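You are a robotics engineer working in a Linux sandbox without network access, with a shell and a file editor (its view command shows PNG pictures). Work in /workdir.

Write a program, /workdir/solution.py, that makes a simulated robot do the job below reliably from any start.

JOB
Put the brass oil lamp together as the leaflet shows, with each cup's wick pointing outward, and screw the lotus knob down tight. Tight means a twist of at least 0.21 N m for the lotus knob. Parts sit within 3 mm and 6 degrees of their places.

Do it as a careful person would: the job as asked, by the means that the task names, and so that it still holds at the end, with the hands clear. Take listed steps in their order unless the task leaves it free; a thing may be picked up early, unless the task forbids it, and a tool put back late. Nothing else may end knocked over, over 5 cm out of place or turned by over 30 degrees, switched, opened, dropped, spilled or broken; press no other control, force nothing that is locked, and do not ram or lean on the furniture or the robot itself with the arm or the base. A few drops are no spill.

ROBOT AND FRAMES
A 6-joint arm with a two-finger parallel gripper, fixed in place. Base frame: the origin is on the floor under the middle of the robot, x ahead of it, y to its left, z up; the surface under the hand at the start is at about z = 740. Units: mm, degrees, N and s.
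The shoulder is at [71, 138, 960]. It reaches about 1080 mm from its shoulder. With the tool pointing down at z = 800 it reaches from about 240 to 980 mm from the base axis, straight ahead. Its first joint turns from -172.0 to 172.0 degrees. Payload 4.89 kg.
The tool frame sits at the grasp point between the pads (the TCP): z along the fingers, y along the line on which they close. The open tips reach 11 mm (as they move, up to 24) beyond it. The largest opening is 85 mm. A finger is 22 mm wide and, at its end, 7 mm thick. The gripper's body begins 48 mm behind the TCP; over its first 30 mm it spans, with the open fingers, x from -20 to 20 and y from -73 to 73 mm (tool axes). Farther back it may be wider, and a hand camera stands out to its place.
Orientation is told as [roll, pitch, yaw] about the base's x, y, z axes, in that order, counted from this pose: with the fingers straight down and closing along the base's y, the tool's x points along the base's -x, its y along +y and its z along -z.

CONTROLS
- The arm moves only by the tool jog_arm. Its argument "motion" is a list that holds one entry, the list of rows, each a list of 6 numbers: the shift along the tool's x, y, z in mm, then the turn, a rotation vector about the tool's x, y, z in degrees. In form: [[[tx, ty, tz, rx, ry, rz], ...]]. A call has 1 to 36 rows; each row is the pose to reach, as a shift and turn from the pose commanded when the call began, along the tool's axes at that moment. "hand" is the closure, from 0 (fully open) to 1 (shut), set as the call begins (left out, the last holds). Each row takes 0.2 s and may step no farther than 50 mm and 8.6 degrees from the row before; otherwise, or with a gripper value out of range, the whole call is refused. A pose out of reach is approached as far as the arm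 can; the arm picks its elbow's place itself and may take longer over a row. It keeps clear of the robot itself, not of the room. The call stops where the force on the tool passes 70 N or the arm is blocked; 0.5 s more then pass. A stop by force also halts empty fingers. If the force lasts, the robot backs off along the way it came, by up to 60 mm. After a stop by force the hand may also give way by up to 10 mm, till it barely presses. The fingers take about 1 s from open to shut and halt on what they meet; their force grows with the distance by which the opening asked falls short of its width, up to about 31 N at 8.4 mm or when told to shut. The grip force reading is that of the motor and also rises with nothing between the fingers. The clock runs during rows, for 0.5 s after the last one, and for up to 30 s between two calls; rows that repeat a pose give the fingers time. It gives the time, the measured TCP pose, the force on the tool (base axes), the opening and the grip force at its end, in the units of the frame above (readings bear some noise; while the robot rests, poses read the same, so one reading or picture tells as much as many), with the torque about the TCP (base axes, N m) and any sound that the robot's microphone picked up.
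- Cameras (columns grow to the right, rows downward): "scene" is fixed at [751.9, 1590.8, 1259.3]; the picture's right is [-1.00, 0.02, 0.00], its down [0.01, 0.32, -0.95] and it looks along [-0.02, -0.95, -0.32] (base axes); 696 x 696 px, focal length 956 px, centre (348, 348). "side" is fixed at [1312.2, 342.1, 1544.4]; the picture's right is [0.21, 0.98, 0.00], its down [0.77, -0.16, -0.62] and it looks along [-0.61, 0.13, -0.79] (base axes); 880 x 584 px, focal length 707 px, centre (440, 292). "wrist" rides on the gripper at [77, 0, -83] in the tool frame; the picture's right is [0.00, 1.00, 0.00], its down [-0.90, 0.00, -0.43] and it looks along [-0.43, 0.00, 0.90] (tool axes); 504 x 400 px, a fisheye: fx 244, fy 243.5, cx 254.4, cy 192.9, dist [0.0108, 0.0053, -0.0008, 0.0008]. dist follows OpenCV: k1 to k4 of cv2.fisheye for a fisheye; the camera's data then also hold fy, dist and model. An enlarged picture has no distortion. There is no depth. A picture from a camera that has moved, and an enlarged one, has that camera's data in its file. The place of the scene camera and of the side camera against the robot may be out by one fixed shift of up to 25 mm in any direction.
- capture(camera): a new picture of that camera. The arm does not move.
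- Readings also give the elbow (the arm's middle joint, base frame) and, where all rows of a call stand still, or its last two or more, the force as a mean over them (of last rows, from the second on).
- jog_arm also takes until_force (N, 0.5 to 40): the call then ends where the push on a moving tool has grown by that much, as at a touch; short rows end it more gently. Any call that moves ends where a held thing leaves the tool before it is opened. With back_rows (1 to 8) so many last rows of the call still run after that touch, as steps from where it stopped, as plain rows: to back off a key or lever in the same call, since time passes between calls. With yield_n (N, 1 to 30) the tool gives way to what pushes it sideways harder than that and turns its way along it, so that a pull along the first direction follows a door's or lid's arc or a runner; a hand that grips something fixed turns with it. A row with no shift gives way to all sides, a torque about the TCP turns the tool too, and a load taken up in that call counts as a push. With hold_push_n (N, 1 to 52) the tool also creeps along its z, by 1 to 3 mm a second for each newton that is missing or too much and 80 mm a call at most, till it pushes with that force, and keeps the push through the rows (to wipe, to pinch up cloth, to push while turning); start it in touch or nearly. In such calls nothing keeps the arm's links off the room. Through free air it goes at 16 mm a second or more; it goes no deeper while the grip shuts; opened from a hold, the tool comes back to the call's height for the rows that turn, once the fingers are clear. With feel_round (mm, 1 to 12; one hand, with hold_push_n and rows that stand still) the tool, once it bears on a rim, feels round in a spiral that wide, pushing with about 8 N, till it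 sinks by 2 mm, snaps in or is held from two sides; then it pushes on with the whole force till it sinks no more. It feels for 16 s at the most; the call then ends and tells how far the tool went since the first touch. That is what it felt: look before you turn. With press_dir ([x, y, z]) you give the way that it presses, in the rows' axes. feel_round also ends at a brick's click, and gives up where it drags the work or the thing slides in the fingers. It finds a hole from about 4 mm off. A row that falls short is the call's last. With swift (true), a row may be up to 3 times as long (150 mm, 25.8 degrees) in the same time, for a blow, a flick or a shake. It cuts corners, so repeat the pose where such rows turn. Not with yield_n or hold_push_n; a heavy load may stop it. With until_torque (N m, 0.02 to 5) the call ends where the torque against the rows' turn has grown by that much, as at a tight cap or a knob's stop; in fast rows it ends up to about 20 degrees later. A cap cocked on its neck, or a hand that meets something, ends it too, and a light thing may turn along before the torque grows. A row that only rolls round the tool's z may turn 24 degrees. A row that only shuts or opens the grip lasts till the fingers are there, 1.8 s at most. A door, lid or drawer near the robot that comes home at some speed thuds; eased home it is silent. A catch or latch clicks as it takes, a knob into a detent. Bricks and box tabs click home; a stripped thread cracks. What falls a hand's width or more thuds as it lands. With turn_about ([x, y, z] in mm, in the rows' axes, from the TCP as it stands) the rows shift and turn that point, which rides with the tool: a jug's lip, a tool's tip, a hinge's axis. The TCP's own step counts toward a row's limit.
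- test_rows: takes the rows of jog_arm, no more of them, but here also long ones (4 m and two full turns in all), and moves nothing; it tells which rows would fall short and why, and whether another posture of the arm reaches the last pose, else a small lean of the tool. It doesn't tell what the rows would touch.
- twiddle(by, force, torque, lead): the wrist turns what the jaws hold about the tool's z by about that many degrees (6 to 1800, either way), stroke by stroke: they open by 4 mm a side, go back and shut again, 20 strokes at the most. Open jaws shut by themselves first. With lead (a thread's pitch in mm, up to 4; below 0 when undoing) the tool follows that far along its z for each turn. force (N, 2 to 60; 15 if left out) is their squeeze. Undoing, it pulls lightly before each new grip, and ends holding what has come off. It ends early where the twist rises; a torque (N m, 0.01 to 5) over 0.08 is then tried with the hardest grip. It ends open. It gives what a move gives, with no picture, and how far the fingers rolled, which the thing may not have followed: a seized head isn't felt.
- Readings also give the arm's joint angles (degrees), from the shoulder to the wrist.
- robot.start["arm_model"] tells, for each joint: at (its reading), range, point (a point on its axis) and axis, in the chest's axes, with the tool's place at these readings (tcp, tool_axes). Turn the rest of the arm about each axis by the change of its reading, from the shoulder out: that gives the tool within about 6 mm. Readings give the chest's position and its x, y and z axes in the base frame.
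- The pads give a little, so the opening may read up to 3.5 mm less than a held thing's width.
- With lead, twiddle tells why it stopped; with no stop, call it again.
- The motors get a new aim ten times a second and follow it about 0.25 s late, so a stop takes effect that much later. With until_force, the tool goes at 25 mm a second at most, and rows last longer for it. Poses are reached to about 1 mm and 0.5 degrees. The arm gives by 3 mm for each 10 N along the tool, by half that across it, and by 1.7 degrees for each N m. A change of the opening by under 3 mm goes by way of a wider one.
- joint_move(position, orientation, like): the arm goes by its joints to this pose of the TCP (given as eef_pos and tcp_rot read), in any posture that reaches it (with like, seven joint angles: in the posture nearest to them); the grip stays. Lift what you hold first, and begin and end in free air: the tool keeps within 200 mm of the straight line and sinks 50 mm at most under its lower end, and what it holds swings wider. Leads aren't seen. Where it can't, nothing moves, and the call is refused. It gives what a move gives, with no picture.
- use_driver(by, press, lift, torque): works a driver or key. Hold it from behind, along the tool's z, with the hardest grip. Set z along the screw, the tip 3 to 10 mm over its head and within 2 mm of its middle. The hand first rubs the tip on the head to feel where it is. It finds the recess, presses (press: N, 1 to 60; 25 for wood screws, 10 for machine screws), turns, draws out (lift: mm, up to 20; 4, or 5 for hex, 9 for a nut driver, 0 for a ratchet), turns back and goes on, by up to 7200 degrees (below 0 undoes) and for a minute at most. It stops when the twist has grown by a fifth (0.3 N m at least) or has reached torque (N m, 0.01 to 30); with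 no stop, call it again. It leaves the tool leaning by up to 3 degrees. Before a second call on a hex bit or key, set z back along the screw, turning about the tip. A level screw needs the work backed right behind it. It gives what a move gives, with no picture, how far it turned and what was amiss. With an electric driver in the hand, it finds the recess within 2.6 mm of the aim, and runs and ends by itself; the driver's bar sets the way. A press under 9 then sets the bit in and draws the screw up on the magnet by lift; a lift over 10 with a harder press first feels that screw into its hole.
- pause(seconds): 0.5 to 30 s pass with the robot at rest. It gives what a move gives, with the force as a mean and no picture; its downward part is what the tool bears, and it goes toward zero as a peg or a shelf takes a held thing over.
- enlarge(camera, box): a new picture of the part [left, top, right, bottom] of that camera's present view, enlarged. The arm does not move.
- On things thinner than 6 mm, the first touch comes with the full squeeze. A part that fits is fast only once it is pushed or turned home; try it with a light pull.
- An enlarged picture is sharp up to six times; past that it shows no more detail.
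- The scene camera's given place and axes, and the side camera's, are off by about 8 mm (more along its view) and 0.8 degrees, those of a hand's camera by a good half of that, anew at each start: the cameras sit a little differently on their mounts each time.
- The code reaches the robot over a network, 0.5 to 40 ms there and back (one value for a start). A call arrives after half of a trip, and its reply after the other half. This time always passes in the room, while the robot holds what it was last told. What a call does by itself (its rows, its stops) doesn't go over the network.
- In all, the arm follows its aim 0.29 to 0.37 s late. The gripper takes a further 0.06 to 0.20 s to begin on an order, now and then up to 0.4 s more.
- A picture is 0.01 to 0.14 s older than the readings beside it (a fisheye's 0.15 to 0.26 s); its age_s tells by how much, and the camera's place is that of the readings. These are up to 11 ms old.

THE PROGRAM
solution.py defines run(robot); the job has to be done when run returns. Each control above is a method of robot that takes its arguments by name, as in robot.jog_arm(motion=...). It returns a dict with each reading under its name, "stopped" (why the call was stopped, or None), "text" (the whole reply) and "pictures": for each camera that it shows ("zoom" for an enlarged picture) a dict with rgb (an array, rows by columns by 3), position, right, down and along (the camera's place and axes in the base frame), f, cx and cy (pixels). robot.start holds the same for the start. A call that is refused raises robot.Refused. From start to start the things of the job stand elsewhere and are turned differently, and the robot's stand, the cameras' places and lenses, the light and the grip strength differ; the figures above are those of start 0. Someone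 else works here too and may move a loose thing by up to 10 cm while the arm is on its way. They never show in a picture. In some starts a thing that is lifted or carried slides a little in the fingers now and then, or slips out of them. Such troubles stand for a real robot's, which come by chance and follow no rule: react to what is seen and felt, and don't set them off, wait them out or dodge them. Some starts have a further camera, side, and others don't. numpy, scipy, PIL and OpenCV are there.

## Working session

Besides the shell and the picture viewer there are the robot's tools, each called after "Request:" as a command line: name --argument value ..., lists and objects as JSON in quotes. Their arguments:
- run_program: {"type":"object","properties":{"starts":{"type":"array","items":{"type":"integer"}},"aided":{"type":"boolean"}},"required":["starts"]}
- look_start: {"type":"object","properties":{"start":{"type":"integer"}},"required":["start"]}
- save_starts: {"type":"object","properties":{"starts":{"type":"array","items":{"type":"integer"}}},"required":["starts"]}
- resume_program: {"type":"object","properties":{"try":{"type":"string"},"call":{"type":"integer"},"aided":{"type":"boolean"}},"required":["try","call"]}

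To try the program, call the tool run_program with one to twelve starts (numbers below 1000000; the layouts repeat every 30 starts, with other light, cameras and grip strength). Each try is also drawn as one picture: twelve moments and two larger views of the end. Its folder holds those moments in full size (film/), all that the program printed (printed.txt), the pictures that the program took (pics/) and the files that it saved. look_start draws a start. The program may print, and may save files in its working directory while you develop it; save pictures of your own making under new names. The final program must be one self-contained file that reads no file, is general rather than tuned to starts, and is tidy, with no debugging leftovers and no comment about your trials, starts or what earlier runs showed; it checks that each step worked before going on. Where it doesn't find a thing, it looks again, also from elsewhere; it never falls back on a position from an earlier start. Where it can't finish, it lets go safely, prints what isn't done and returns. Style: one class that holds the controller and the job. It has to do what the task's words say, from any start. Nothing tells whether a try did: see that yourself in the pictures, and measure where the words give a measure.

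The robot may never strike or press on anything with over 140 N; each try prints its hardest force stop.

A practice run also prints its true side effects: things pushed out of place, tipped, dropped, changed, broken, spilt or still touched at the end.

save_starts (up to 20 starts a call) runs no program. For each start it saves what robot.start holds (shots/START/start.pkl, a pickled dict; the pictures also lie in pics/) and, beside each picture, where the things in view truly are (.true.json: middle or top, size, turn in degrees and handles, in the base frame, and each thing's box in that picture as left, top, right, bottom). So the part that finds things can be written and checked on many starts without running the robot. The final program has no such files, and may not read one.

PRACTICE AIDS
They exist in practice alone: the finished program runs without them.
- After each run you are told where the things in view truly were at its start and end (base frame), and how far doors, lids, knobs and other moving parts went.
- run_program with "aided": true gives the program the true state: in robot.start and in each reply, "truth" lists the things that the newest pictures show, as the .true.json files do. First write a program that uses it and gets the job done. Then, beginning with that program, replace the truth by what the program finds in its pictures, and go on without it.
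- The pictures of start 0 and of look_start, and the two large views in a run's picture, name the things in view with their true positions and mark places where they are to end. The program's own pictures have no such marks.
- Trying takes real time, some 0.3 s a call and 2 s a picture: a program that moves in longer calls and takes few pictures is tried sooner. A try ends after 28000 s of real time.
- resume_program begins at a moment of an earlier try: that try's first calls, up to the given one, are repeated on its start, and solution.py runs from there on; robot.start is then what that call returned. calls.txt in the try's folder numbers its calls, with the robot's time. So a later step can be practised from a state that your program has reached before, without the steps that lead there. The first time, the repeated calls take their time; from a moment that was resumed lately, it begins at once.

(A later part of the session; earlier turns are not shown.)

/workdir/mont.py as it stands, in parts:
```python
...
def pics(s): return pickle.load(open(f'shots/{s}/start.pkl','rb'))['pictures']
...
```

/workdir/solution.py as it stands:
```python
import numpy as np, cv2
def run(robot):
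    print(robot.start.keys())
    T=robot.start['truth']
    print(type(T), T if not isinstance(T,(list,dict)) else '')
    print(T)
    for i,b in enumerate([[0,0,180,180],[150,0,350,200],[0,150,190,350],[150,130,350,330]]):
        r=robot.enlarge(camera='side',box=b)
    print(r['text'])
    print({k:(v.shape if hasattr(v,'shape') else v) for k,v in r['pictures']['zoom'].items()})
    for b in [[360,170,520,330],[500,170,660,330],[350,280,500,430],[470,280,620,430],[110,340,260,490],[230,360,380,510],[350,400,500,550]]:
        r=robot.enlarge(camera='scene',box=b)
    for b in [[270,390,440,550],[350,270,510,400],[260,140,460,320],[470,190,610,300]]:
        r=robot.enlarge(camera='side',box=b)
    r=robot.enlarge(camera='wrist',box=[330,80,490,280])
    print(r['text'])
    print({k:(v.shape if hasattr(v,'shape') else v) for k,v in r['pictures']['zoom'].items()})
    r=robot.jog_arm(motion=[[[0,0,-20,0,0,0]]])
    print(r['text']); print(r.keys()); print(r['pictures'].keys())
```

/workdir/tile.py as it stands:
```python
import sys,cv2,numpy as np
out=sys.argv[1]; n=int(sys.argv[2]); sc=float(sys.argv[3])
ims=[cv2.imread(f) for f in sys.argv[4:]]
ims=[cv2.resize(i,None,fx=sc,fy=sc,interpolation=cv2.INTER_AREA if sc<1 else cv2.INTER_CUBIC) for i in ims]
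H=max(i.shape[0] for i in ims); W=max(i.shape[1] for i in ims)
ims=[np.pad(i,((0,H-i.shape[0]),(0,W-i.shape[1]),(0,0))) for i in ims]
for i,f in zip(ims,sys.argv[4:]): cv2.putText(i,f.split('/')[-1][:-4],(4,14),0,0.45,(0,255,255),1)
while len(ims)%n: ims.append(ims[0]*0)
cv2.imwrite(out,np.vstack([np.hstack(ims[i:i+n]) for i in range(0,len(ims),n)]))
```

View /workdir/v/a.png

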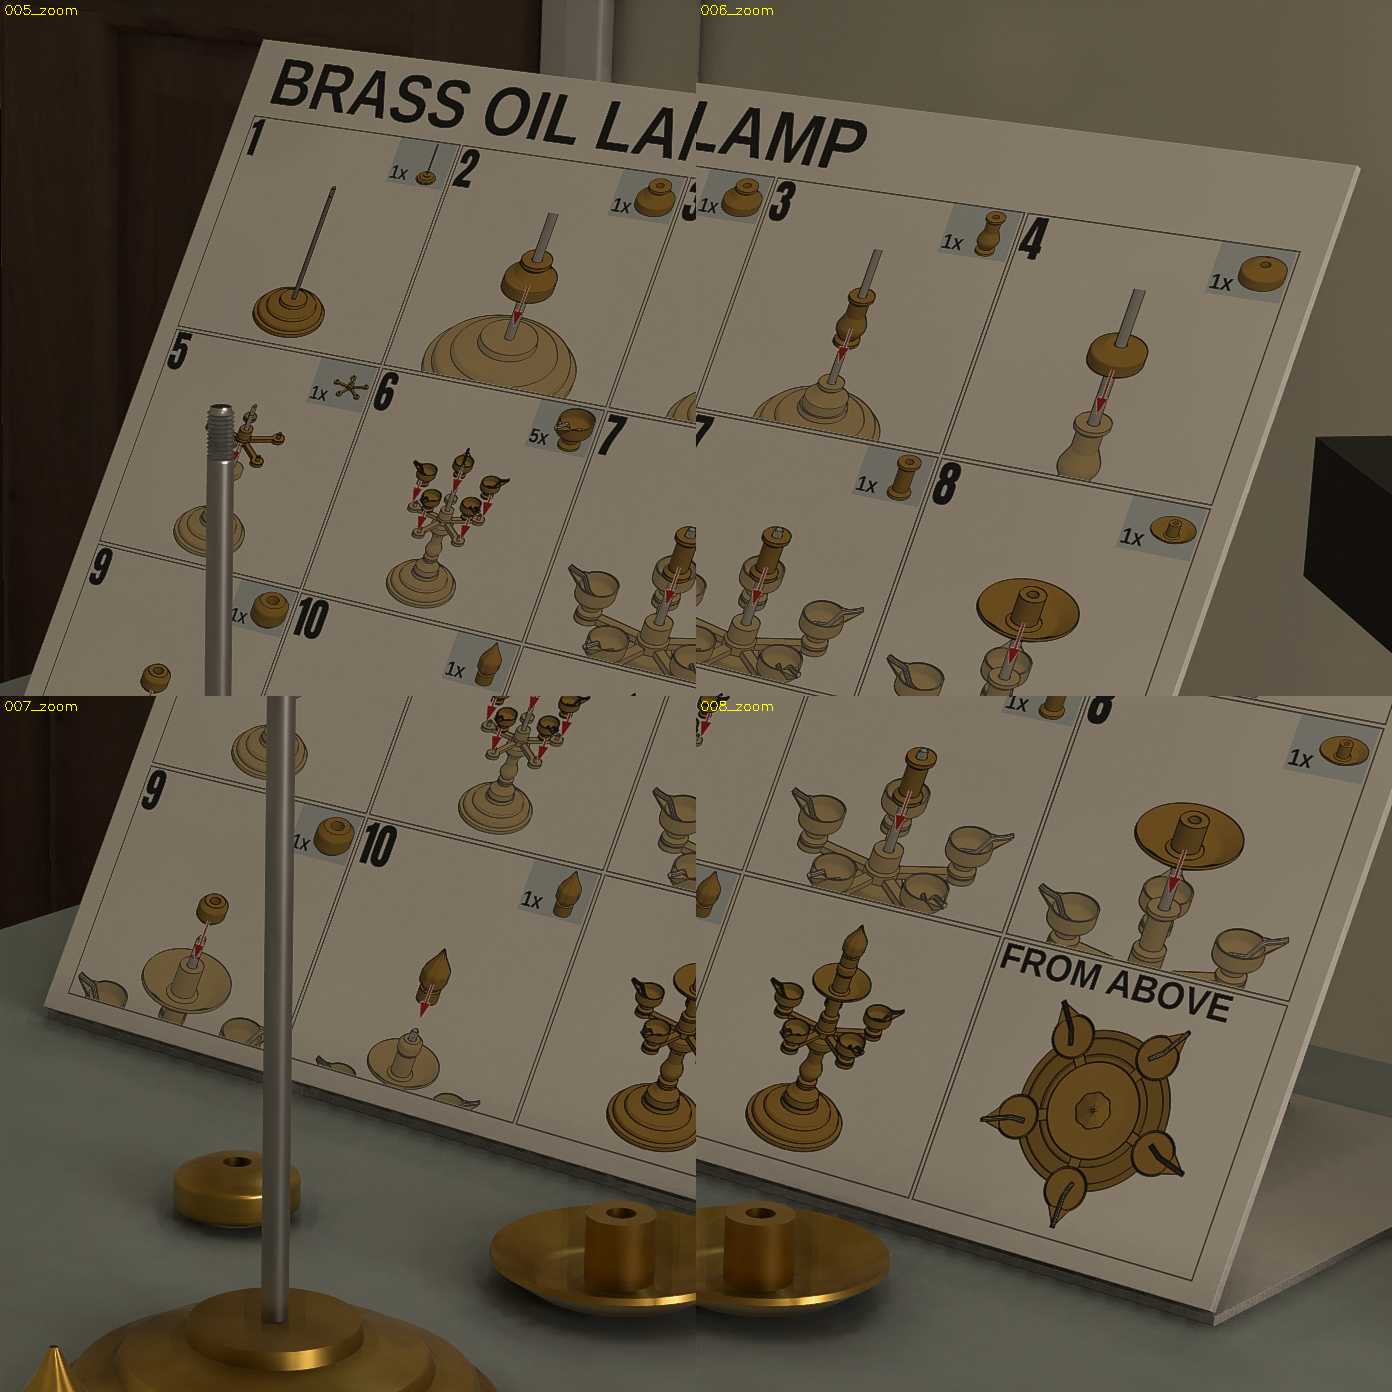

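View /workdir/v/b.png

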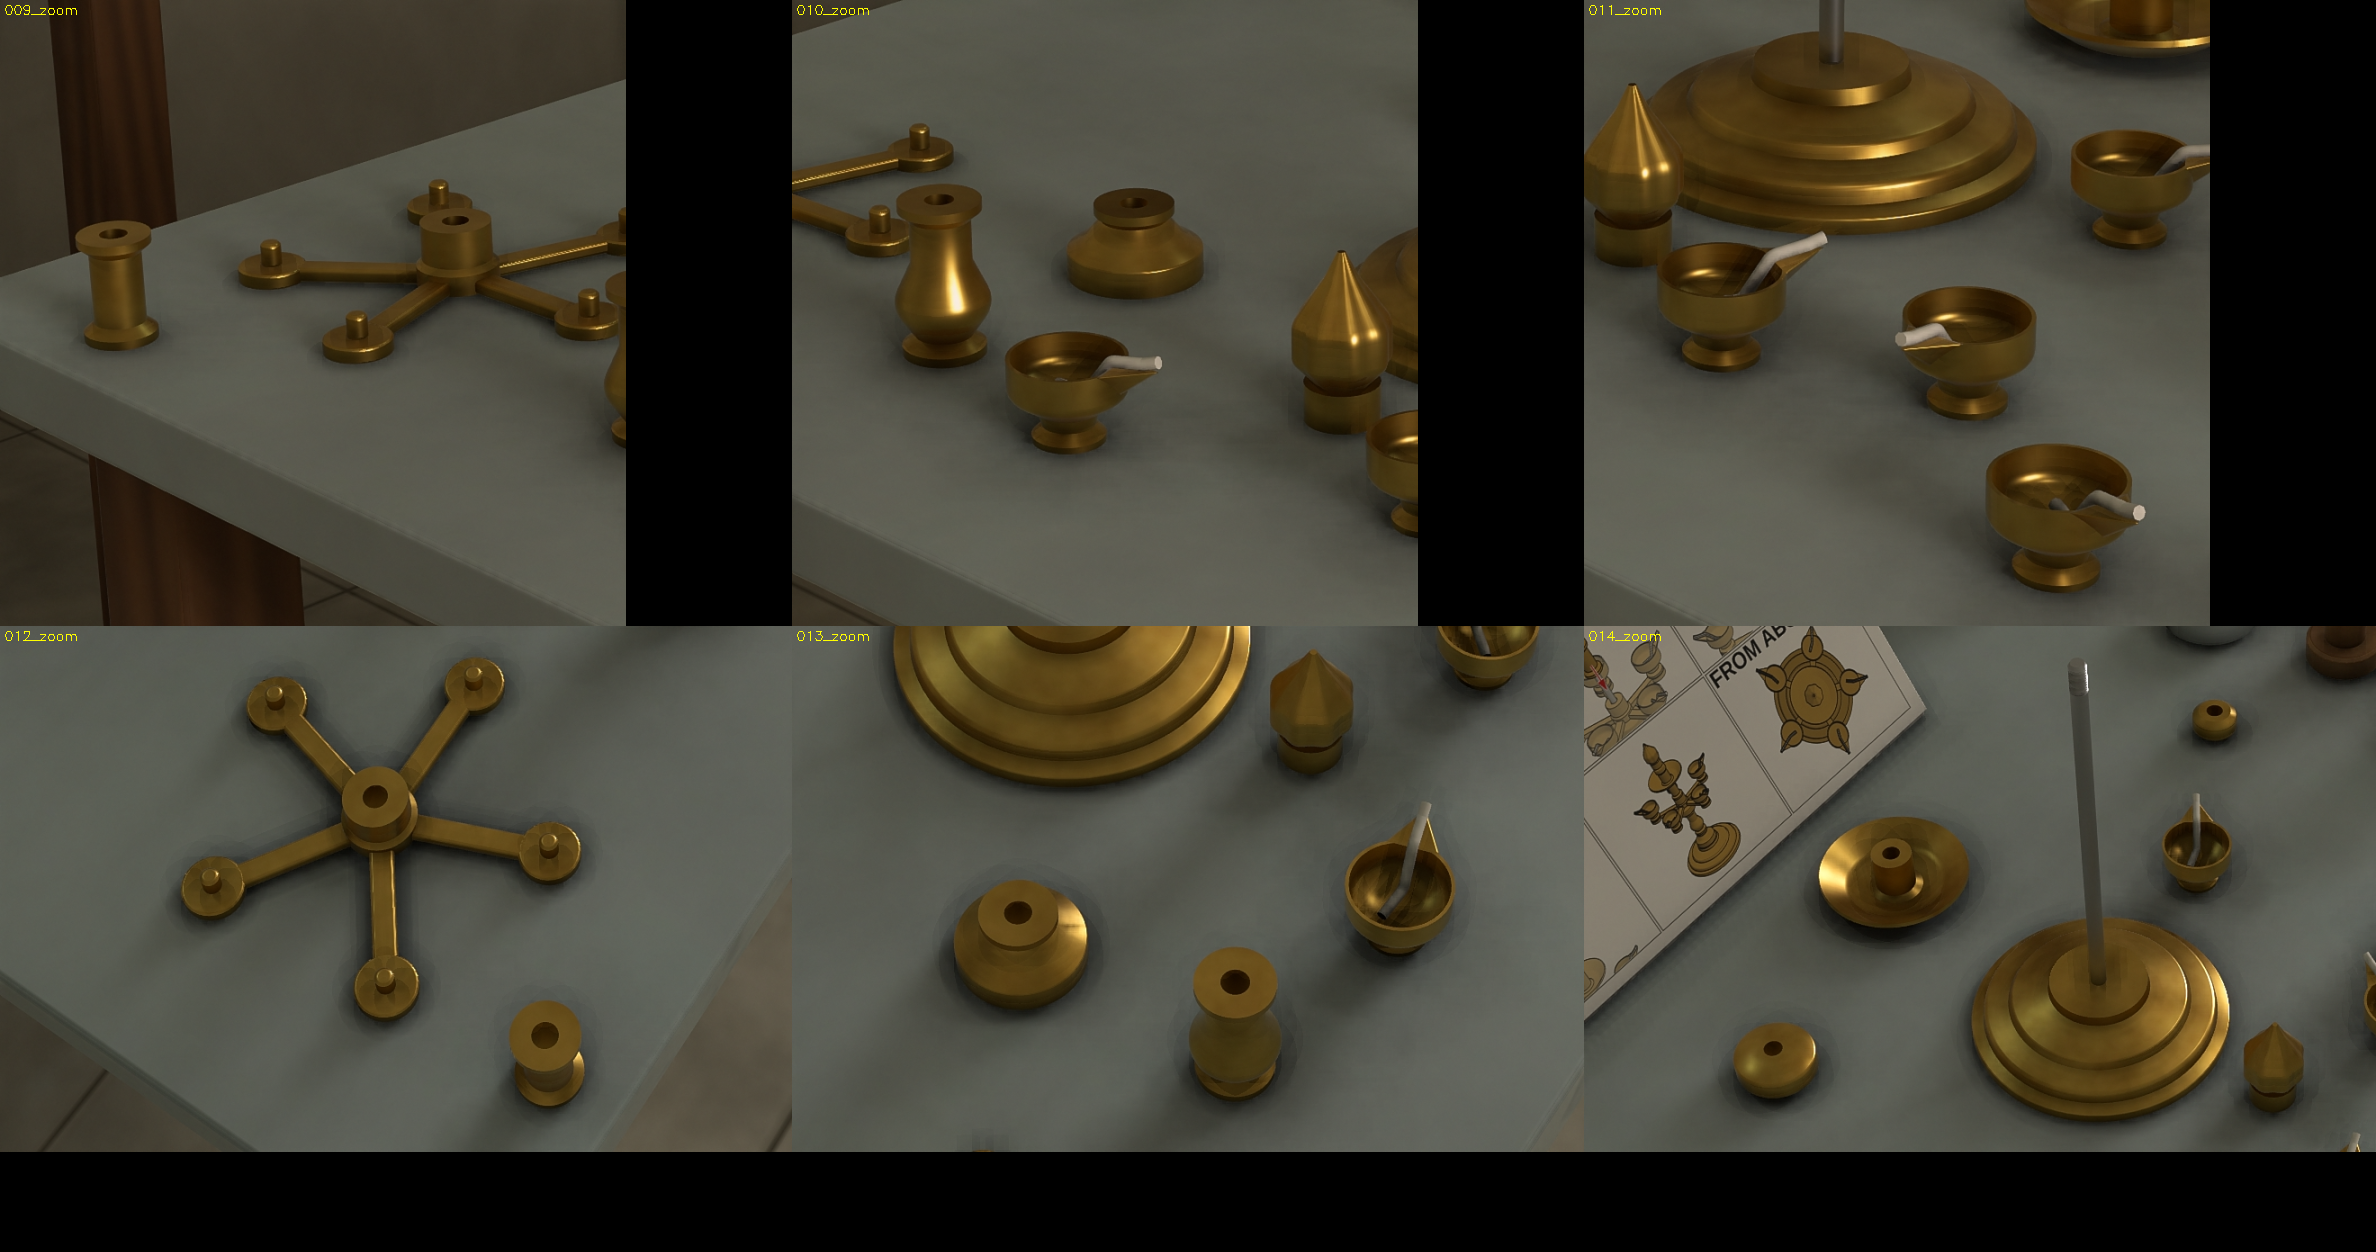

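```bash
cd /workdir; cat > summ2.py <<'E'
import pickle,json,glob,os
import numpy as np, cv2
def things(s):
    th={}
    for f in glob.glob(f'shots/{s}/pics/*.true.json'):
        for t in json.load(open(f))['things']:
            th[(t['name'],tuple(t['centre']))]=t
    return list(th.values())
if __name__=='__main__':
  tiles=[]
  for s in sorted(int(x) for x in os.listdir('shots')):
    th=things(s)
    d=pickle.load(open(f'shots/{s}/start.pkl','rb'))
    r=lambda t: np.hypot(t['centre'][0]-60,t['centre'][1])
    P=[t for t in th if t['name'] in 'bell collar,five-armed carrier,long stem,lotus knob,oil cup,short stem,small bead,top bowl,wide ring'.split(',')]
    f=[t for t in th if t['name']=='lamp foot'][0]
    allp=P+[f]
    gap=min((np.hypot(*(np.array(a['centre'])-b['centre'])[:2]),a['name'],b['name']) for i,a in enumerate(allp) for b in allp[:i])
    print(s,len(P),'foot',round(r(f)),'far:',[(t['name'],round(r(t))) for t in P if r(t)>890],'min',round(min(map(r,P))),'gap',round(gap[0]),set(t['tilt'] for t in P),set(t['foot_top_z'][0] for t in P))
E
python3 summ2.py
```

```text
0 13 foot 736 far: [('long stem', 902), ('five-armed carrier', 912), ('short stem', 1029), ('oil cup', 898), ('oil cup', 892)] min 594 gap 67 {0} {740.0}
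1 13 foot 807 far: [('bell collar', 942), ('long stem', 930), ('oil cup', 934)] min 567 gap 62 {0} {740.0}
2 13 foot 852 far: [('bell collar', 922), ('wide ring', 993)] min 553 gap 73 {0} {740.0}
3 13 foot 784 far: [] min 527 gap 66 {0} {740.0}
4 13 foot 791 far: [('bell collar', 918), ('wide ring', 897), ('oil cup', 938)] min 565 gap 61 {0} {740.0}
5 13 foot 848 far: [('bell collar', 999), ('short stem', 953)] min 565 gap 71 {0} {740.0}
6 13 foot 585 far: [] min 469 gap 66 {0} {740.0}
7 13 foot 785 far: [('long stem', 900), ('short stem', 966), ('oil cup', 941), ('oil cup', 927)] min 590 gap 69 {0} {740.0}
8 13 foot 727 far: [('bell collar', 901), ('long stem', 896), ('short stem', 965)] min 579 gap 64 {0} {740.0}
9 13 foot 745 far: [('short stem', 936)] min 493 gap 77 {0} {740.0}
10 13 foot 752 far: [('bell collar', 954), ('long stem', 954), ('wide ring', 897), ('short stem', 907)] min 545 gap 78 {0} {740.0}
11 13 foot 701 far: [('long stem', 898), ('wide ring', 966)] min 512 gap 56 {0} {740.0}
12 13 foot 737 far: [('long stem', 893), ('short stem', 967), ('lotus knob', 908)] min 490 gap 72 {0} {740.0}
13 13 foot 781 far: [('bell collar', 984), ('wide ring', 986), ('small bead', 941)] min 580 gap 63 {0} {740.0}
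14 13 foot 754 far: [('bell collar', 982), ('wide ring', 903)] min 521 gap 67 {0} {740.0}
15 13 foot 682 far: [] min 443 gap 62 {0} {740.0}
16 13 foot 832 far: [('long stem', 934), ('short stem', 1033), ('oil cup', 947)] min 611 gap 70 {0} {740.0}
17 13 foot 882 far: [('short stem', 983), ('oil cup', 914)] min 592 gap 70 {0} {740.0}
19 13 foot 703 far: [('oil cup', 895)] min 536 gap 65 {0} {740.0}
20 13 foot 741 far: [('bell collar', 899), ('short stem', 956), ('oil cup', 890)] min 569 gap 63 {0} {740.0}
21 13 foot 694 far: [] min 516 gap 67 {0} {740.0}
22 13 foot 744 far: [('bell collar', 913), ('five-armed carrier', 1011)] min 571 gap 61 {0} {740.0}
23 13 foot 658 far: [] min 440 gap 63 {0} {740.0}
24 13 foot 801 far: [('bell collar', 940), ('short stem', 952), ('oil cup', 924), ('lotus knob', 900)] min 618 gap 76 {0} {740.0}
25 13 foot 746 far: [('bell collar', 914), ('long stem', 971), ('short stem', 932)] min 503 gap 80 {0} {740.0}
26 13 foot 827 far: [('bell collar', 954)] min 521 gap 78 {0} {740.0}
27 13 foot 785 far: [('bell collar', 989), ('long stem', 902), ('oil cup', 920)] min 603 gap 60 {0} {740.0}
28 13 foot 739 far: [('long stem', 900), ('wide ring', 951), ('oil cup', 900)] min 533 gap 69 {0} {740.0}
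29 13 foot 766 far: [('bell collar', 988), ('long stem', 906), ('oil cup', 911), ('oil cup', 901)] min 583 gap 66 {0} {740.0}
48 13 foot 710 far: [('bell collar', 919)] min 506 gap 52 {0} {740.0}
```

```bash
cd /workdir; cat > base.py <<'E'
import numpy as np, cv2, pickle
from scipy.spatial.transform import Rotation as Rot
DOWN=np.diag([-1.,1,-1])
def rpy(a): return Rot.from_euler('xyz',a,degrees=True).as_matrix()@DOWN
def Rz(a): return Rot.from_euler('z',a,degrees=True).as_matrix()
def Ry(a): return Rot.from_euler('y',a,degrees=True).as_matrix()
def ori(yaw,tilt):
    """tilt>0: fingers point along yaw direction (camera beneath)"""
    return Rz(yaw)@Ry(-tilt)@DOWN
class Arm:
    def __init__(s,robot):
        s.r=robot; s.last=robot.start; s.log=[]; s.pics=[]
        s.p=np.array(robot.start['eef_pos'],float); s.R=rpy(robot.start['tcp_rot'])
    def note(s,r,tag=''):
        s.last=r
        s.log.append(dict(tag=tag,p=s.p.copy(),R=s.R.copy(),**{k:v for k,v in r.items() if k!='pictures'}))
        return r
    def go(s,p,R=None,step=40,dstep=7,hold=1,**kw):
        p=np.array(p,float); R=s.R if R is None else R
        while True:
            d=s.R.T@(p-s.p); w=Rot.from_matrix(s.R.T@R).as_rotvec(degrees=True)
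            n=int(max(1,np.ceil(np.linalg.norm(d)/step),np.ceil(np.linalg.norm(w)/dstep)))
            m=min(n,36-hold)
            rows=[list(map(float,np.r_[d,w]*k/n)) for k in range(1,m+1)]
            rows+=[rows[-1]]*hold
            r=s.r.jog_arm(motion=[rows],**kw)
            s.p=s.p+s.R@np.array(rows[-1][:3]); s.R=s.R@Rot.from_rotvec(rows[-1][3:],degrees=True).as_matrix()
            s.note(r,'go')
            if m==n or r['stopped']: return r
    def err(s):
        r=s.last
        return np.round(np.array(r['eef_pos'])-s.p,1), np.round(Rot.from_matrix(rpy(r['tcp_rot'])@s.R.T).as_rotvec(degrees=True),2)
    def cap(s,cam='wrist',tag=''):
        r=s.r.capture(camera=cam); pic=r['pictures'][cam]
        s.pics.append(dict(tag=tag,cam=cam,pic=pic,read={k:v for k,v in s.last.items() if k!='pictures'},own={k:v for k,v in r.items() if k!='pictures'})); return pic
    def zoom(s,cam,box,tag=''):
        r=s.r.enlarge(camera=cam,box=[int(round(b)) for b in box]); pic=r['pictures']['zoom']
        s.pics.append(dict(tag=tag,cam=cam+'z',pic=pic,box=box,read={k:v for k,v in s.last.items() if k!='pictures'},own={k:v for k,v in r.items() if k!='pictures'})); return pic
    def save(s): pickle.dump(dict(log=s.log,pics=s.pics,start=s.r.start),open('data.pkl','wb'))
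def project(c,P):
    P=np.asarray(P,float)-c['position']
    x,y,z=P@np.asarray(c['right']),P@np.asarray(c['down']),P@np.asarray(c['along'])
    if c.get('model')=='fisheye':
        r=np.hypot(x,y)+1e-9; t=np.arctan2(r,z); k=c['dist']
        td=t*(1+k[0]*t**2+k[1]*t**4+k[2]*t**6+k[3]*t**8)
        return np.stack([c['cx']+c['f']*td*x/r,c['cy']+c['fy']*td*y/r],-1)
    return np.stack([c['cx']+c['f']*x/z,c['cy']+c.get('fy',c['f'])*y/z],-1)
def wristcam(a):
    s=a.r.start; c=dict(s['pictures']['wrist']); R0=rpy(s['tcp_rot']); R=rpy(a.last['tcp_rot']); M=R@R0.T
    c['position']=np.array(a.last['eef_pos'])+M@(c['position']-np.array(s['eef_pos']))
    for k in('right','down','along'): c[k]=M@c[k]
    return c
E
cat > exp.py <<'E'
def run(robot):
    a=Arm(robot)
    S=robot.start['pictures']
    def zoomat(cam,P,half,tag=''):
        c=wristcam(a) if cam=='wrist' else S[cam]
        u=project(c,P); return a.zoom(cam,[u[0]-half,u[1]-half,u[0]+half,u[1]+half],tag)
    def go(p,R=None,**kw):
        r=a.go(p,R,**kw); print(np.round(p),r['stopped'],*a.err(),r['wrist_force'],r['wrist_torque'],r['gripper_width'],r['joint angles'])
    go([566,96,1150]); go([800,520,1100]); go([820,560,900])
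    for yaw,h in((0,0),(90,0),(90,.5),(90,1),(0,1)):
        go([820,560,900],ori(yaw,0),hand=h,hold=6)
        zoomat('scene',[820,560,1000],130,'hand')
    a.cap('wrist'); zoomat('wrist',a.p,60)
    go([820,560,1060],ori(0,0),hand=0)
    a.cap('wrist')
    tip=np.array([662,423,970.])
    for yaw in (0,60,120,150,60,0,-60,-120,-150):
        for off in ([0,0,40],[-40,25,70]):
            go(tip+Rz(yaw)@np.array(off),ori(yaw,0),hold=2)
            zoomat('wrist',tip,45,'tip')
        a.cap('wrist','survey')
    go(tip+[0,0,100],ori(0,0))
    a.save()
E
cat base.py exp.py > solution.py
```

```text
(no output)
```

Request:
run_program --starts '[0]' --aided true

```text
start 0: the program ran to its end; ended at 68 s after 63 calls; force stops 0; side effects: none; picture: runs/004_start0/film.png
truly, at the start (base frame, mm): lamp foot middle [662.0, 423.0, 855.0], turned 135.0 degrees; bell collar middle [788.0, 383.0, 752.0], turned 50.0 degrees; long stem middle [846.0, 442.0, 765.0], turned 158.0 degrees; wide ring middle [661.0, 263.0, 749.0], turned -11.0 degrees; five-armed carrier middle [915.0, 317.0, 751.0], turned -132.0 degrees; short stem middle [1025.0, 357.0, 758.0], turned -47.0 degrees; top bowl middle [551.0, 334.0, 753.0], turned -21.0 degrees; small bead middle [468.0, 522.0, 747.0], turned -124.0 degrees; oil cup middle [800.0, 509.0, 754.0], turned 150.0 degrees; oil cup middle [622.0, 693.0, 754.0], turned 120.0 degrees; oil cup middle [697.0, 562.0, 754.0], turned -160.0 degrees; oil cup middle [571.0, 491.0, 754.0], turned 169.0 degrees; oil cup middle [642.0, 600.0, 754.0], turned 48.0 degrees; lotus knob middle [725.0, 495.0, 766.0], turned -125.0 degrees; leaflet middle [501.0, 149.0, 873.0], turned 134.0 degrees
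truly, at the end (base frame, mm): lamp foot middle [662.0, 423.0, 855.0], turned 135.0 degrees; bell collar middle [788.0, 383.0, 752.0], turned 50.0 degrees; long stem middle [846.0, 442.0, 765.0], turned 158.0 degrees; wide ring middle [661.0, 263.0, 749.0], turned -11.0 degrees; five-armed carrier middle [915.0, 317.0, 751.0], turned -132.0 degrees; short stem middle [1025.0, 357.0, 758.0], turned -47.0 degrees; top bowl middle [551.0, 334.0, 753.0], turned -21.0 degrees; small bead middle [468.0, 522.0, 747.0], turned -124.0 degrees; oil cup middle [800.0, 509.0, 754.0], turned 150.0 degrees; oil cup middle [622.0, 693.0, 754.0], turned 120.0 degrees; oil cup middle [697.0, 562.0, 754.0], turned -160.0 degrees; oil cup middle [571.0, 491.0, 754.0], turned 169.0 degrees; oil cup middle [642.0, 600.0, 754.0], turned 48.0 degrees; lotus knob middle [725.0, 495.0, 766.0], turned -125.0 degrees; leaflet middle [501.0, 149.0, 873.0], turned 134.0 degrees; wooden piston middle [424.0, 608.0, 776.0], turned -45.0 degrees
2 ] [0.7, 0.7, -0.3] [-0.01, -0.03, 0.01] 85.1 [20.3, 24.4, 0.0, 84.8, 109.6, 89.6, -39.9]
[ 620.  401. 1040.] None [-41.4 -72.9 -34.3] [ 0.43 -0.25  0.2 ] [-0.2, 0.0, -0.9] [-0.02, 0.01, -0.01] 85.1 [19.5, 16.9, 0.0, 90.8, 108.1, 89.6, -40.6]
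[ 662.  423. 1010.] None [-41.3 -72.2 -33.7] [ 0.29 -0.3  -0.  ] [-0.1, -0.5, -0.3] [0.01, -0.01, -0.06] 85.1 [20.3, 24.4, 0.0, 84.8, 109.7, 89.9, -99.6]
[ 660.  376. 1040.] None [-41.6 -72.1 -33.3] [ 0.34 -0.38 -0.1 ] [0.4, -0.7, -0.3] [-0.02, 0.01, -0.01] 85.1 [16.3, 19.8, 0.0, 86.8, 107.0, 89.8, -103.6]
[ 662.  423. 1010.] None [-41.8 -71.5 -33.4] [ 0.2  -0.46 -0.2 ] [-0.3, 0.1, 0.1] [0.03, 0.01, -0.04] 85.1 [20.4, 24.4, 0.0, 84.9, 109.7, 90.0, -129.4]
[ 684.  381. 1040.] None [-41.3 -72.8 -33.1] [ 0.2  -0.46 -0.2 ] [0.3, -0.5, -0.1] [-0.02, 0.0, 0.05] 85.1 [16.1, 22.9, 0.0, 82.3, 105.7, 89.9, -133.7]
[ 662.  423. 1010.] None [-41.6 -71.6 -33.1] [ 0.06 -0.5   0.1 ] [-0.2, -0.2, 0.6] [0.01, -0.03, 0.02] 85.1 [20.4, 24.4, 0.0, 84.8, 109.7, 90.1, -39.6]
[ 620.  401. 1040.] None [-40.4 -71.7 -34.2] [ 0.06 -0.5   0.1 ] [-0.7, 1.0, 0.3] [0.0, -0.03, 0.02] 85.1 [19.8, 17.2, 0.0, 90.5, 108.2, 90.1, -40.3]
[ 662.  423. 1010.] None [-41.5 -71.7 -33.3] [ 0.2 -0.4  0.2] [-0.2, 0.3, 0.3] [0.01, 0.0, -0.05] 85.1 [20.4, 24.4, 0.0, 84.8, 109.6, 90.0, 20.2]
[ 622.  448. 1040.] None [-42.7 -71.8 -34.4] [ 0.2 -0.4  0.2] [-0.1, -0.1, 0.2] [-0.02, -0.02, 0.0] 85.1 [23.9, 20.6, 0.0, 85.9, 106.9, 90.0, 23.6]
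[ 662.  423. 1010.] None [-41.  -72.9 -33.5] [ 0.06 -0.31  0.2 ] [-0.3, 0.4, 0.1] [-0.01, 0.0, 0.0] 85.1 [20.3, 24.5, 0.0, 84.8, 109.6, 90.0, 80.1]
[ 664.  470. 1040.] None [-42.6 -73.1 -33.7] [ 0.06 -0.31  0.2 ] [0.3, -0.1, -0.2] [0.0, 0.0, 0.03] 85.1 [24.1, 26.8, 0.0, 76.7, 103.8, 90.0, 83.8]
[ 662.  423. 1010.] None [-41.6 -72.8 -33.4] [ 0.2  -0.46 -0.1 ] [-0.8, 0.0, -0.8] [0.01, 0.01, -0.01] 85.1 [20.3, 24.3, 0.0, 85.0, 109.9, 90.0, 140.4]
[ 704.  445. 1040.] None [-41.1 -72.3 -31.5] [ 0.2  -0.46 -0.1 ] [-0.6, 0.1, -0.7] [-0.02, 0.02, 0.02] 85.1 [20.9, 29.6, 0.0, 72.2, 102.3, 90.0, 140.9]
[ 662.  423. 1010.] None [-40.6 -72.  -32.8] [ 0.03 -0.45  0.2 ] [0.0, -0.4, -0.1] [0.0, 0.01, -0.02] 85.1 [20.4, 24.5, 0.0, 84.6, 109.5, 90.1, 170.1]
[ 709.  421. 1040.] None [-40.6 -71.4 -31.9] [ 0.03 -0.45  0.2 ] [0.2, 0.1, 0.7] [0.0, 0.02, 0.0] 85.1 [18.9, 28.8, 0.0, 73.5, 102.6, 90.1, 168.7]
[ 662.  423. 1070.] None [-41.9 -72.7 -33.6] [ 0.5 -0.2  0. ] [-0.4, -0.1, 0.4] [-0.03, -0.02, -0.01] 85.1 [20.2, 22.1, 0.0, 79.1, 101.6, 89.6, 20.2]
```

```bash
cd /workdir; ls runs/004_start0; head -14 runs/004_start0/printed.txt; head -8 runs/004_start0/calls.txt; find . -name 'data.pkl'
```

```text
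calls.txt
data.pkl
film
film.png
pics
printed.txt
solution.py
[ 566   96 1150] None [-0.8 -2.1  0.3] [ 0.  -0.1  0. ] [0.6, 0.4, 0.4] [0.03, -0.02, 0.02] 85.2 [-4.6, 0.5, 0.0, 88.4, 89.0, 90.0, -4.6]
[ 800  520 1100] None [-40.5 -71.9   5.9] [ 0.1 -0.1  0. ] [-0.5, 0.3, 0.6] [0.01, 0.01, -0.04] 85.2 [23.3, 60.9, 0.0, 1.6, 62.7, 90.0, 23.3]
[820 560 900] None [-38.5 -71.3   6.8] [0. 0. 0.] [-0.2, 0.5, 0.0] [0.0, -0.03, 0.01] 85.2 [25.3, 60.4, 0.0, 32.7, 93.1, 90.0, 25.2]
[820 560 900] None [-38.4 -71.4   6.8] [0. 0. 0.] [-0.4, 0.7, -0.3] [0.0, -0.03, 0.01] 85.2 [25.3, 60.4, 0.0, 32.7, 93.1, 90.0, 25.2]
[820 560 900] None [-39.  -71.    8.6] [ 0.2 -0.   0. ] [0.1, -0.1, -0.1] [0.05, 0.0, -0.02] 85.2 [25.3, 60.2, 0.0, 32.8, 93.1, 89.8, -64.7]
[820 560 900] None [-38.9 -71.    8.7] [ 0.2 -0.   0. ] [-0.1, 0.2, -1.1] [-0.02, 0.01, 0.0] 42.4 [25.3, 60.2, 0.0, 32.8, 93.1, 89.8, -64.7]
[820 560 900] None [-39.  -71.    8.7] [ 0.2 -0.   0. ] [-0.2, -1.2, -0.6] [-0.03, -0.01, -0.02] 0.0 [25.3, 60.2, 0.0, 32.8, 93.1, 89.8, -64.7]
[820 560 900] None [-39.  -70.5   8.3] [-0.1 -0.2  0.2] [-0.3, 0.5, 0.1] [0.03, 0.02, 0.01] 0.0 [25.4, 60.3, 0.0, 32.8, 93.2, 90.2, 25.2]
[ 820  560 1060] None [-41.3 -71.4 -31.7] [ 0.3 -0.5  0.2] [0.4, -0.3, 0.2] [0.01, 0.0, -0.04] 85.1 [25.3, 67.1, 0.0, 1.3, 69.0, 89.9, 25.1]
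[ 662.  423. 1010.] None [-41.8 -71.8 -34.2] [ 0.2 -0.3  0.2] [0.0, 1.0, -0.5] [0.02, 0.04, 0.01] 85.1 [20.4, 24.4, 0.0, 84.9, 109.6, 89.9, 20.1]
[ 622.  448. 1040.] None [-41.9 -72.2 -34.6] [ 0.2 -0.3  0.2] [0.0, 0.2, 0.3] [0.02, 0.01, -0.01] 85.1 [23.8, 20.7, 0.0, 85.7, 106.7, 90.0, 23.6]
[ 662.  423. 1010.] None [-41.7 -71.5 -33.2] [ 0.43 -0.25  0.2 ] [0.7, 0.7, -0.3] [-0.01, -0.03, 0.01] 85.1 [20.3, 24.4, 0.0, 84.8, 109.6, 89.6, -39.9]
[ 620.  401. 1040.] None [-41.4 -72.9 -34.3] [ 0.43 -0.25  0.2 ] [-0.2, 0.0, -0.9] [-0.02, 0.01, -0.01] 85.1 [19.5, 16.9, 0.0, 90.8, 108.1, 89.6, -40.6]
[ 662.  423. 1010.] None [-41.3 -72.2 -33.7] [ 0.29 -0.3  -0.  ] [-0.1, -0.5, -0.3] [0.01, -0.01, -0.06] 85.1 [20.3, 24.4, 0.0, 84.8, 109.7, 89.9, -99.6]
1 1.4 s jog_arm
2 4.5 s jog_arm
3 6.5 s jog_arm
4 8.6 s jog_arm
5 8.6 s enlarge
6 13.1 s jog_arm
7 13.1 s enlarge
8 15.8 s jog_arm
./runs/004_start0/data.pkl
```

```bash
cd /workdir; P=runs/004_start0/pics; ls $P | grep png | tr '\n' ' '; python3 tile.py v/a.png 3 0.8 $P/00[1-5]_zoom.png $P/006_wrist.png;  python3 tile.py v/b.png 5 0.7 $P/007_zoom.png $P/008_wrist.png $P/009_zoom.png $P/01[0-5]*.png
```

```text
000_scene.png 000_side.png 000_wrist.png 006_zoom.png 009_zoom.png 011_zoom.png 014_zoom.png 016_zoom.png 017_wrist.png 018_zoom.png 021_wrist.png 023_zoom.png 025_zoom.png 026_wrist.png 029_zoom.png 031_zoom.png 032_wrist.png 034_zoom.png 037_zoom.png 038_wrist.png 040_zoom.png 042_zoom.png 043_wrist.png 046_zoom.png 048_zoom.png 049_wrist.png 051_zoom.png 054_zoom.png 055_wrist.png 057_zoom.png 059_zoom.png 060_wrist.png 063_zoom.png 065_zoom.png 066_wrist.png 068_zoom.png 071_zoom.png 072_wrist.png [ WARN:0@0.036] global loadsave.cpp:275 findDecoder imread_('runs/004_start0/pics/00[1-5]_zoom.png'): can't open/read file: check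 file path/integrity
[ WARN:0@0.036] global loadsave.cpp:275 findDecoder imread_('runs/004_start0/pics/006_wrist.png'): can't open/read file: check file path/integrity
Traceback (most recent call last):
  File "/workdir/tile.py", line 4, in <module>
    ims=[cv2.resize(i,None,fx=sc,fy=sc,interpolation=cv2.INTER_AREA if sc<1 else cv2.INTER_CUBIC) for i in ims]
         ~~~~~~~~~~^^^^^^^^^^^^^^^^^^^^^^^^^^^^^^^^^^^^^^^^^^^^^^^^^^^^^^^^^^^^^^^^^^^^^^^^^^^^^^
cv2.error: OpenCV(4.12.0) /io/opencv/modules/imgproc/src/resize.cpp:4208: error: (-215:Assertion failed) !ssize.empty() in function 'resize'

[ WARN:0@0.033] global loadsave.cpp:275 findDecoder imread_('runs/004_start0/pics/007_zoom.png'): can't open/read file: check file path/integrity
[ WARN:0@0.033] global loadsave.cpp:275 findDecoder imread_('runs/004_start0/pics/008_wrist.png'): can't open/read file: check file path/integrity
Traceback (most recent call last):
  File "/workdir/tile.py", line 4, in <module>
    ims=[cv2.resize(i,None,fx=sc,fy=sc,interpolation=cv2.INTER_AREA if sc<1 else cv2.INTER_CUBIC) for i in ims]
         ~~~~~~~~~~^^^^^^^^^^^^^^^^^^^^^^^^^^^^^^^^^^^^^^^^^^^^^^^^^^^^^^^^^^^^^^^^^^^^^^^^^^^^^^
cv2.error: OpenCV(4.12.0) /io/opencv/modules/imgproc/src/resize.cpp:4208: error: (-215:Assertion failed) !ssize.empty() in function 'resize'
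```

View /workdir/v/a.png

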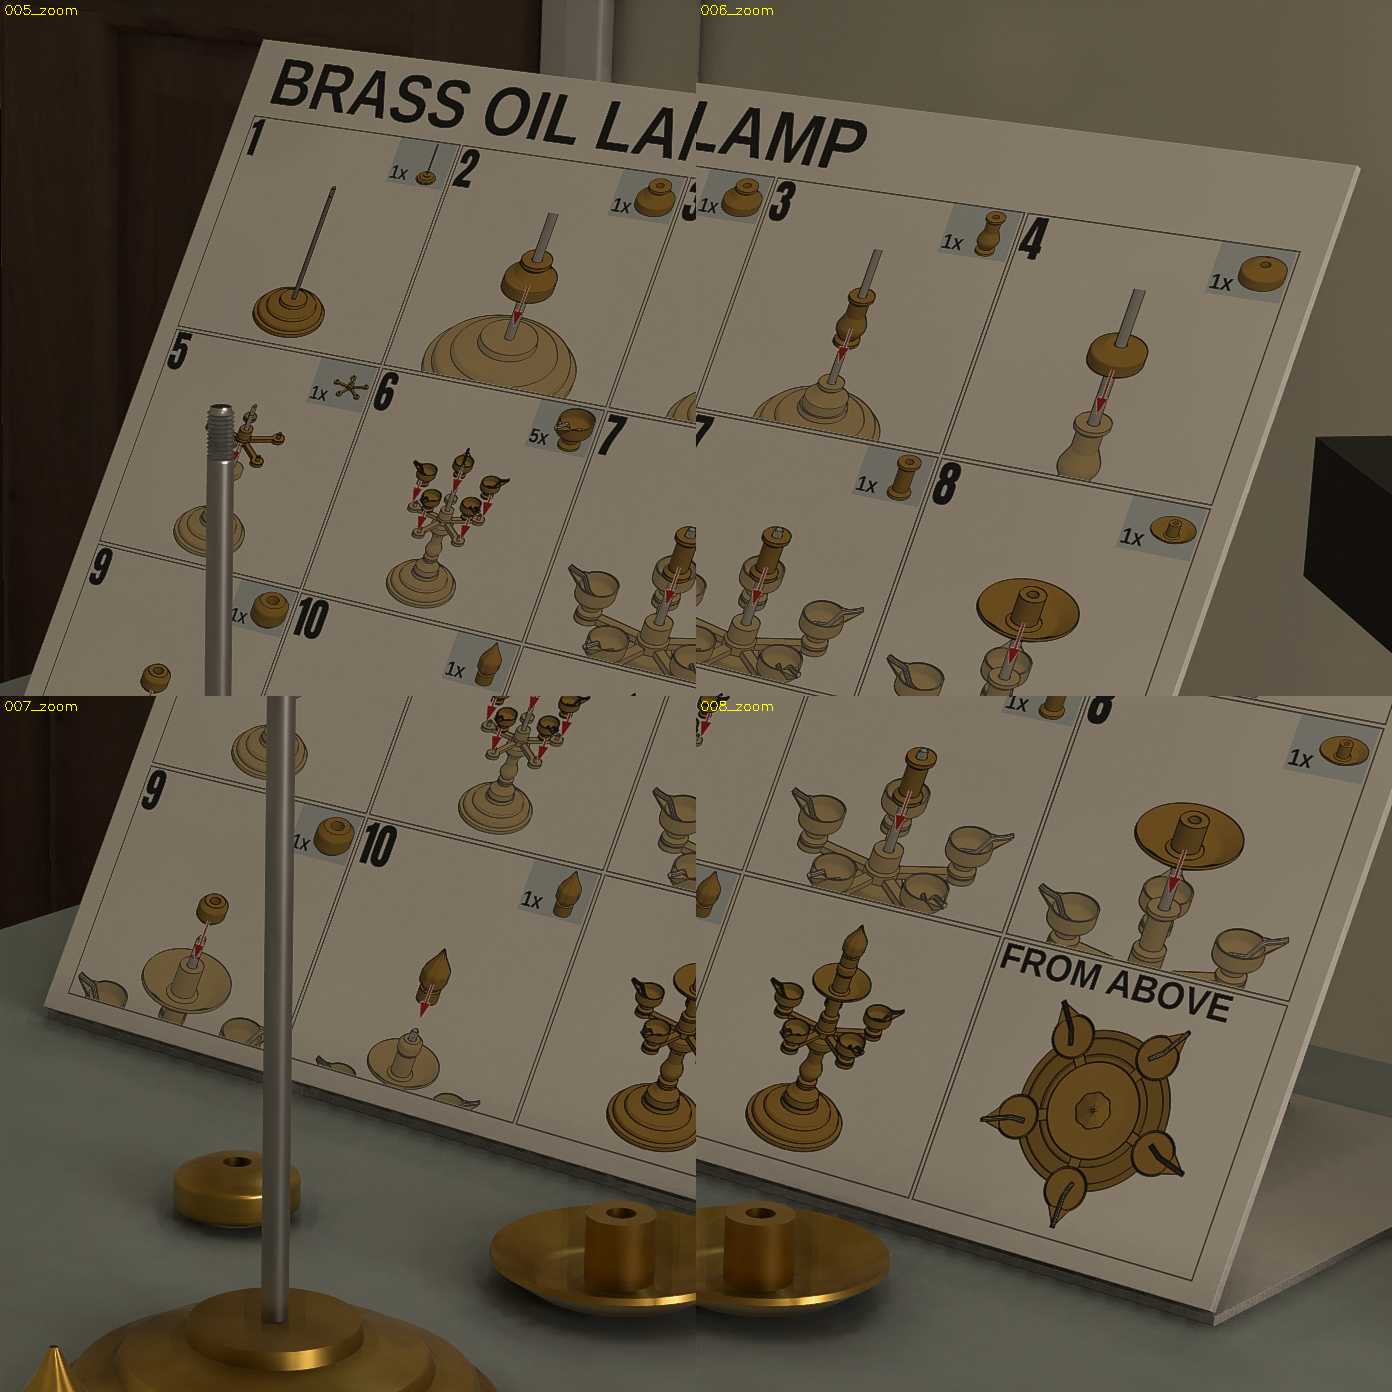

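View /workdir/v/b.png

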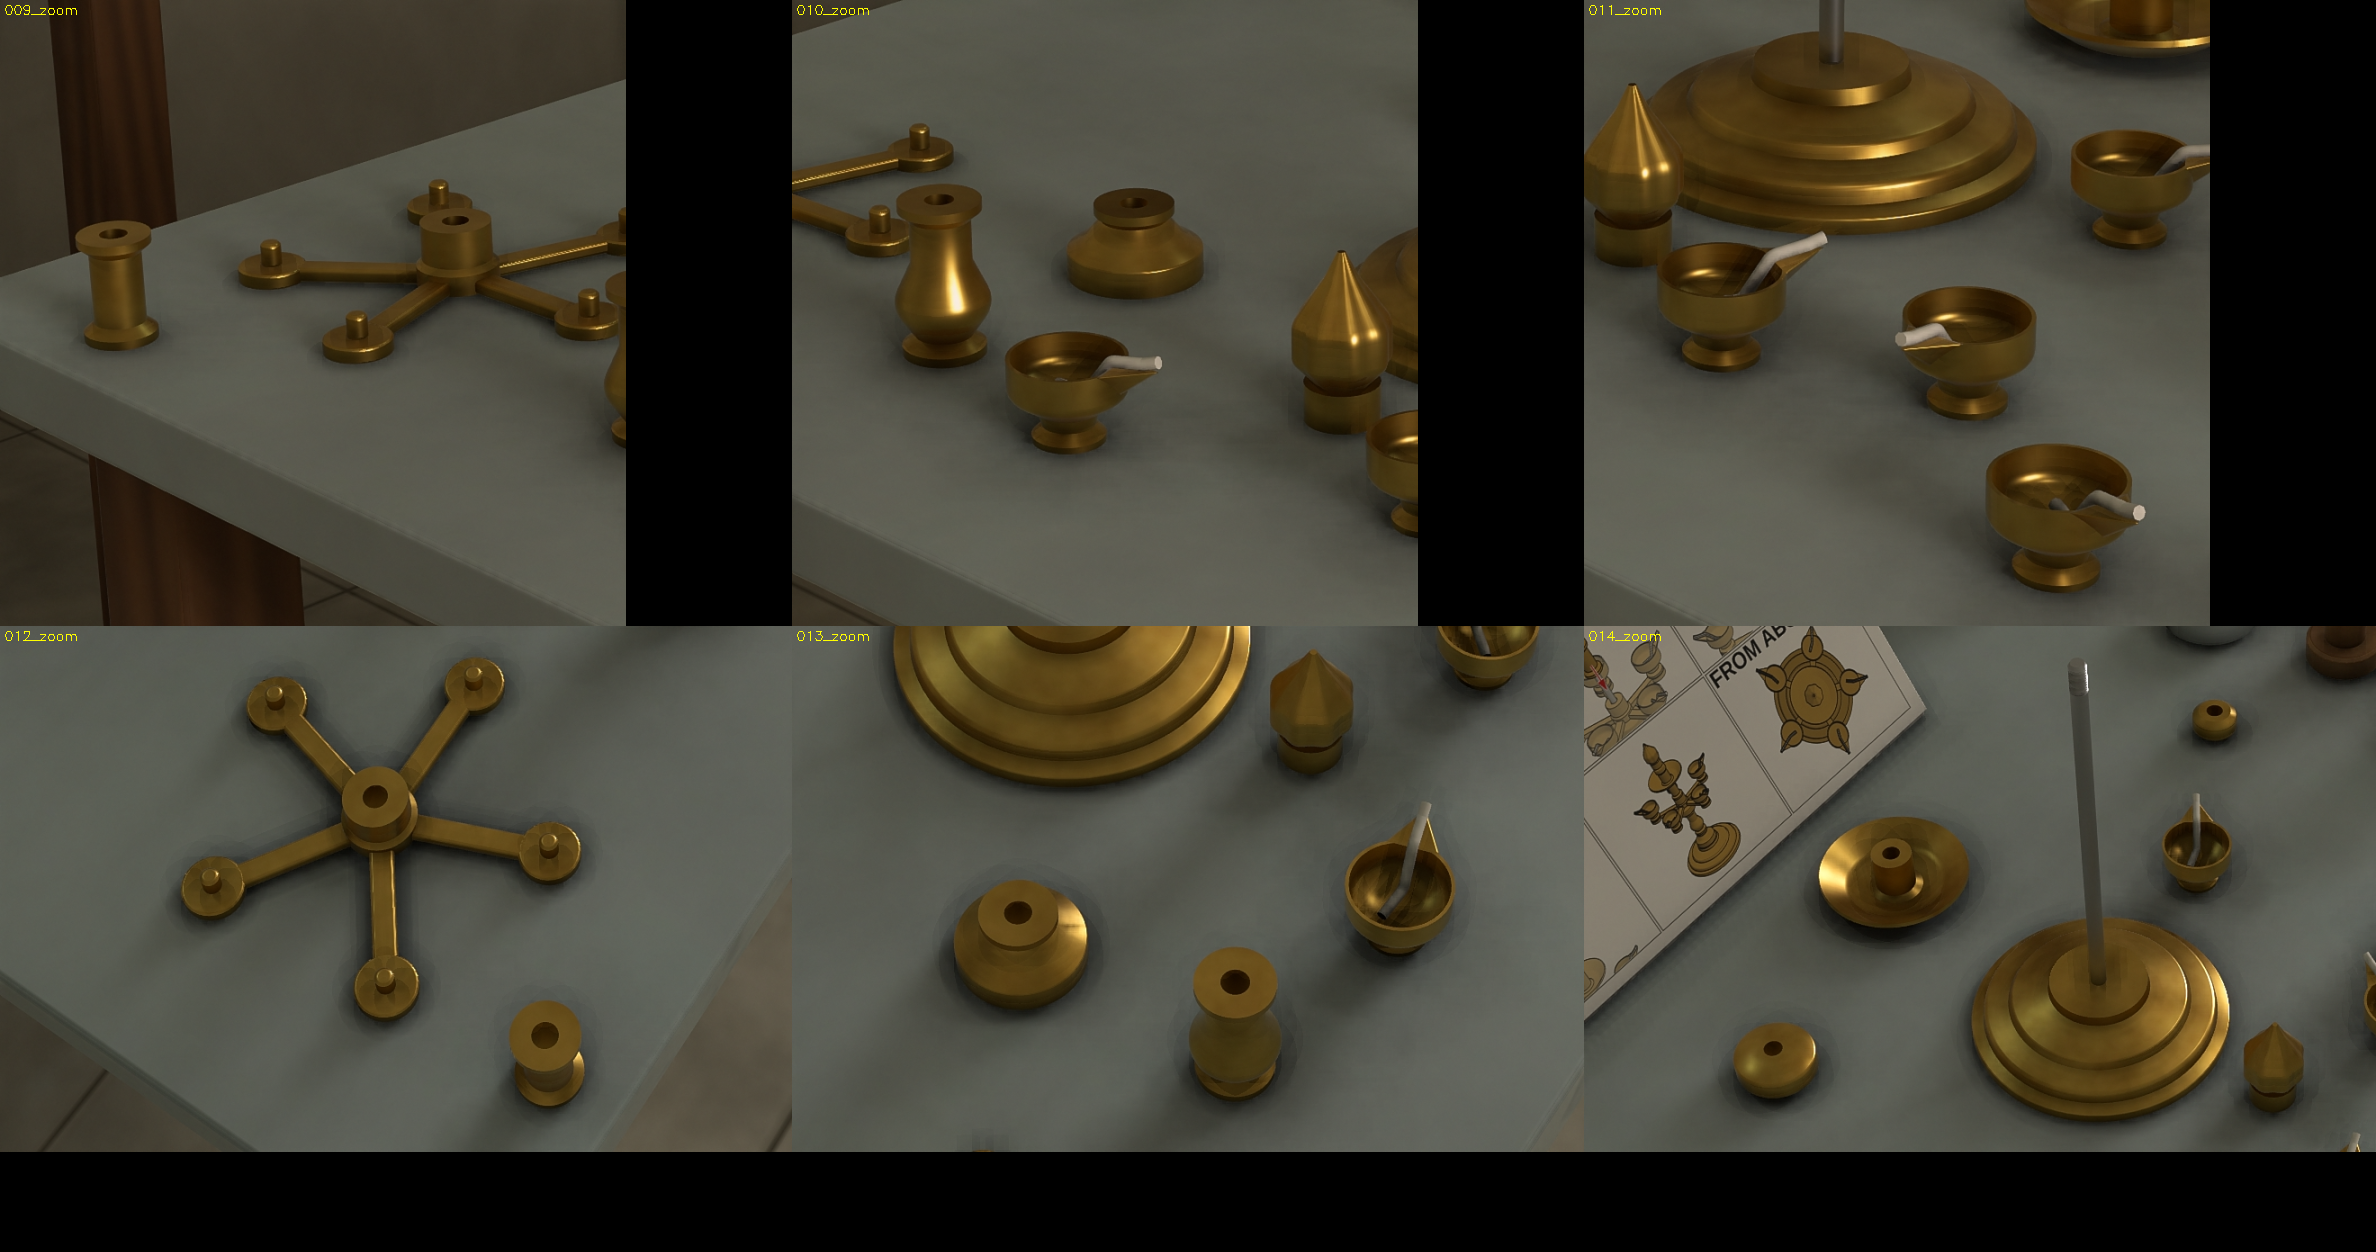

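```bash
cd /workdir; P=runs/004_start0/pics; rm v/*.png; python3 tile.py v/a.png 3 0.7 $P/006_zoom.png $P/009_zoom.png $P/011_zoom.png $P/014_zoom.png $P/016_zoom.png $P/017_wrist.png;  python3 tile.py v/b.png 3 1 $P/018_zoom.png $P/021_wrist.png $P/026_wrist.png $P/023_zoom.png  $P/032_wrist.png $P/060_wrist.png
```

```text
(no output)
```

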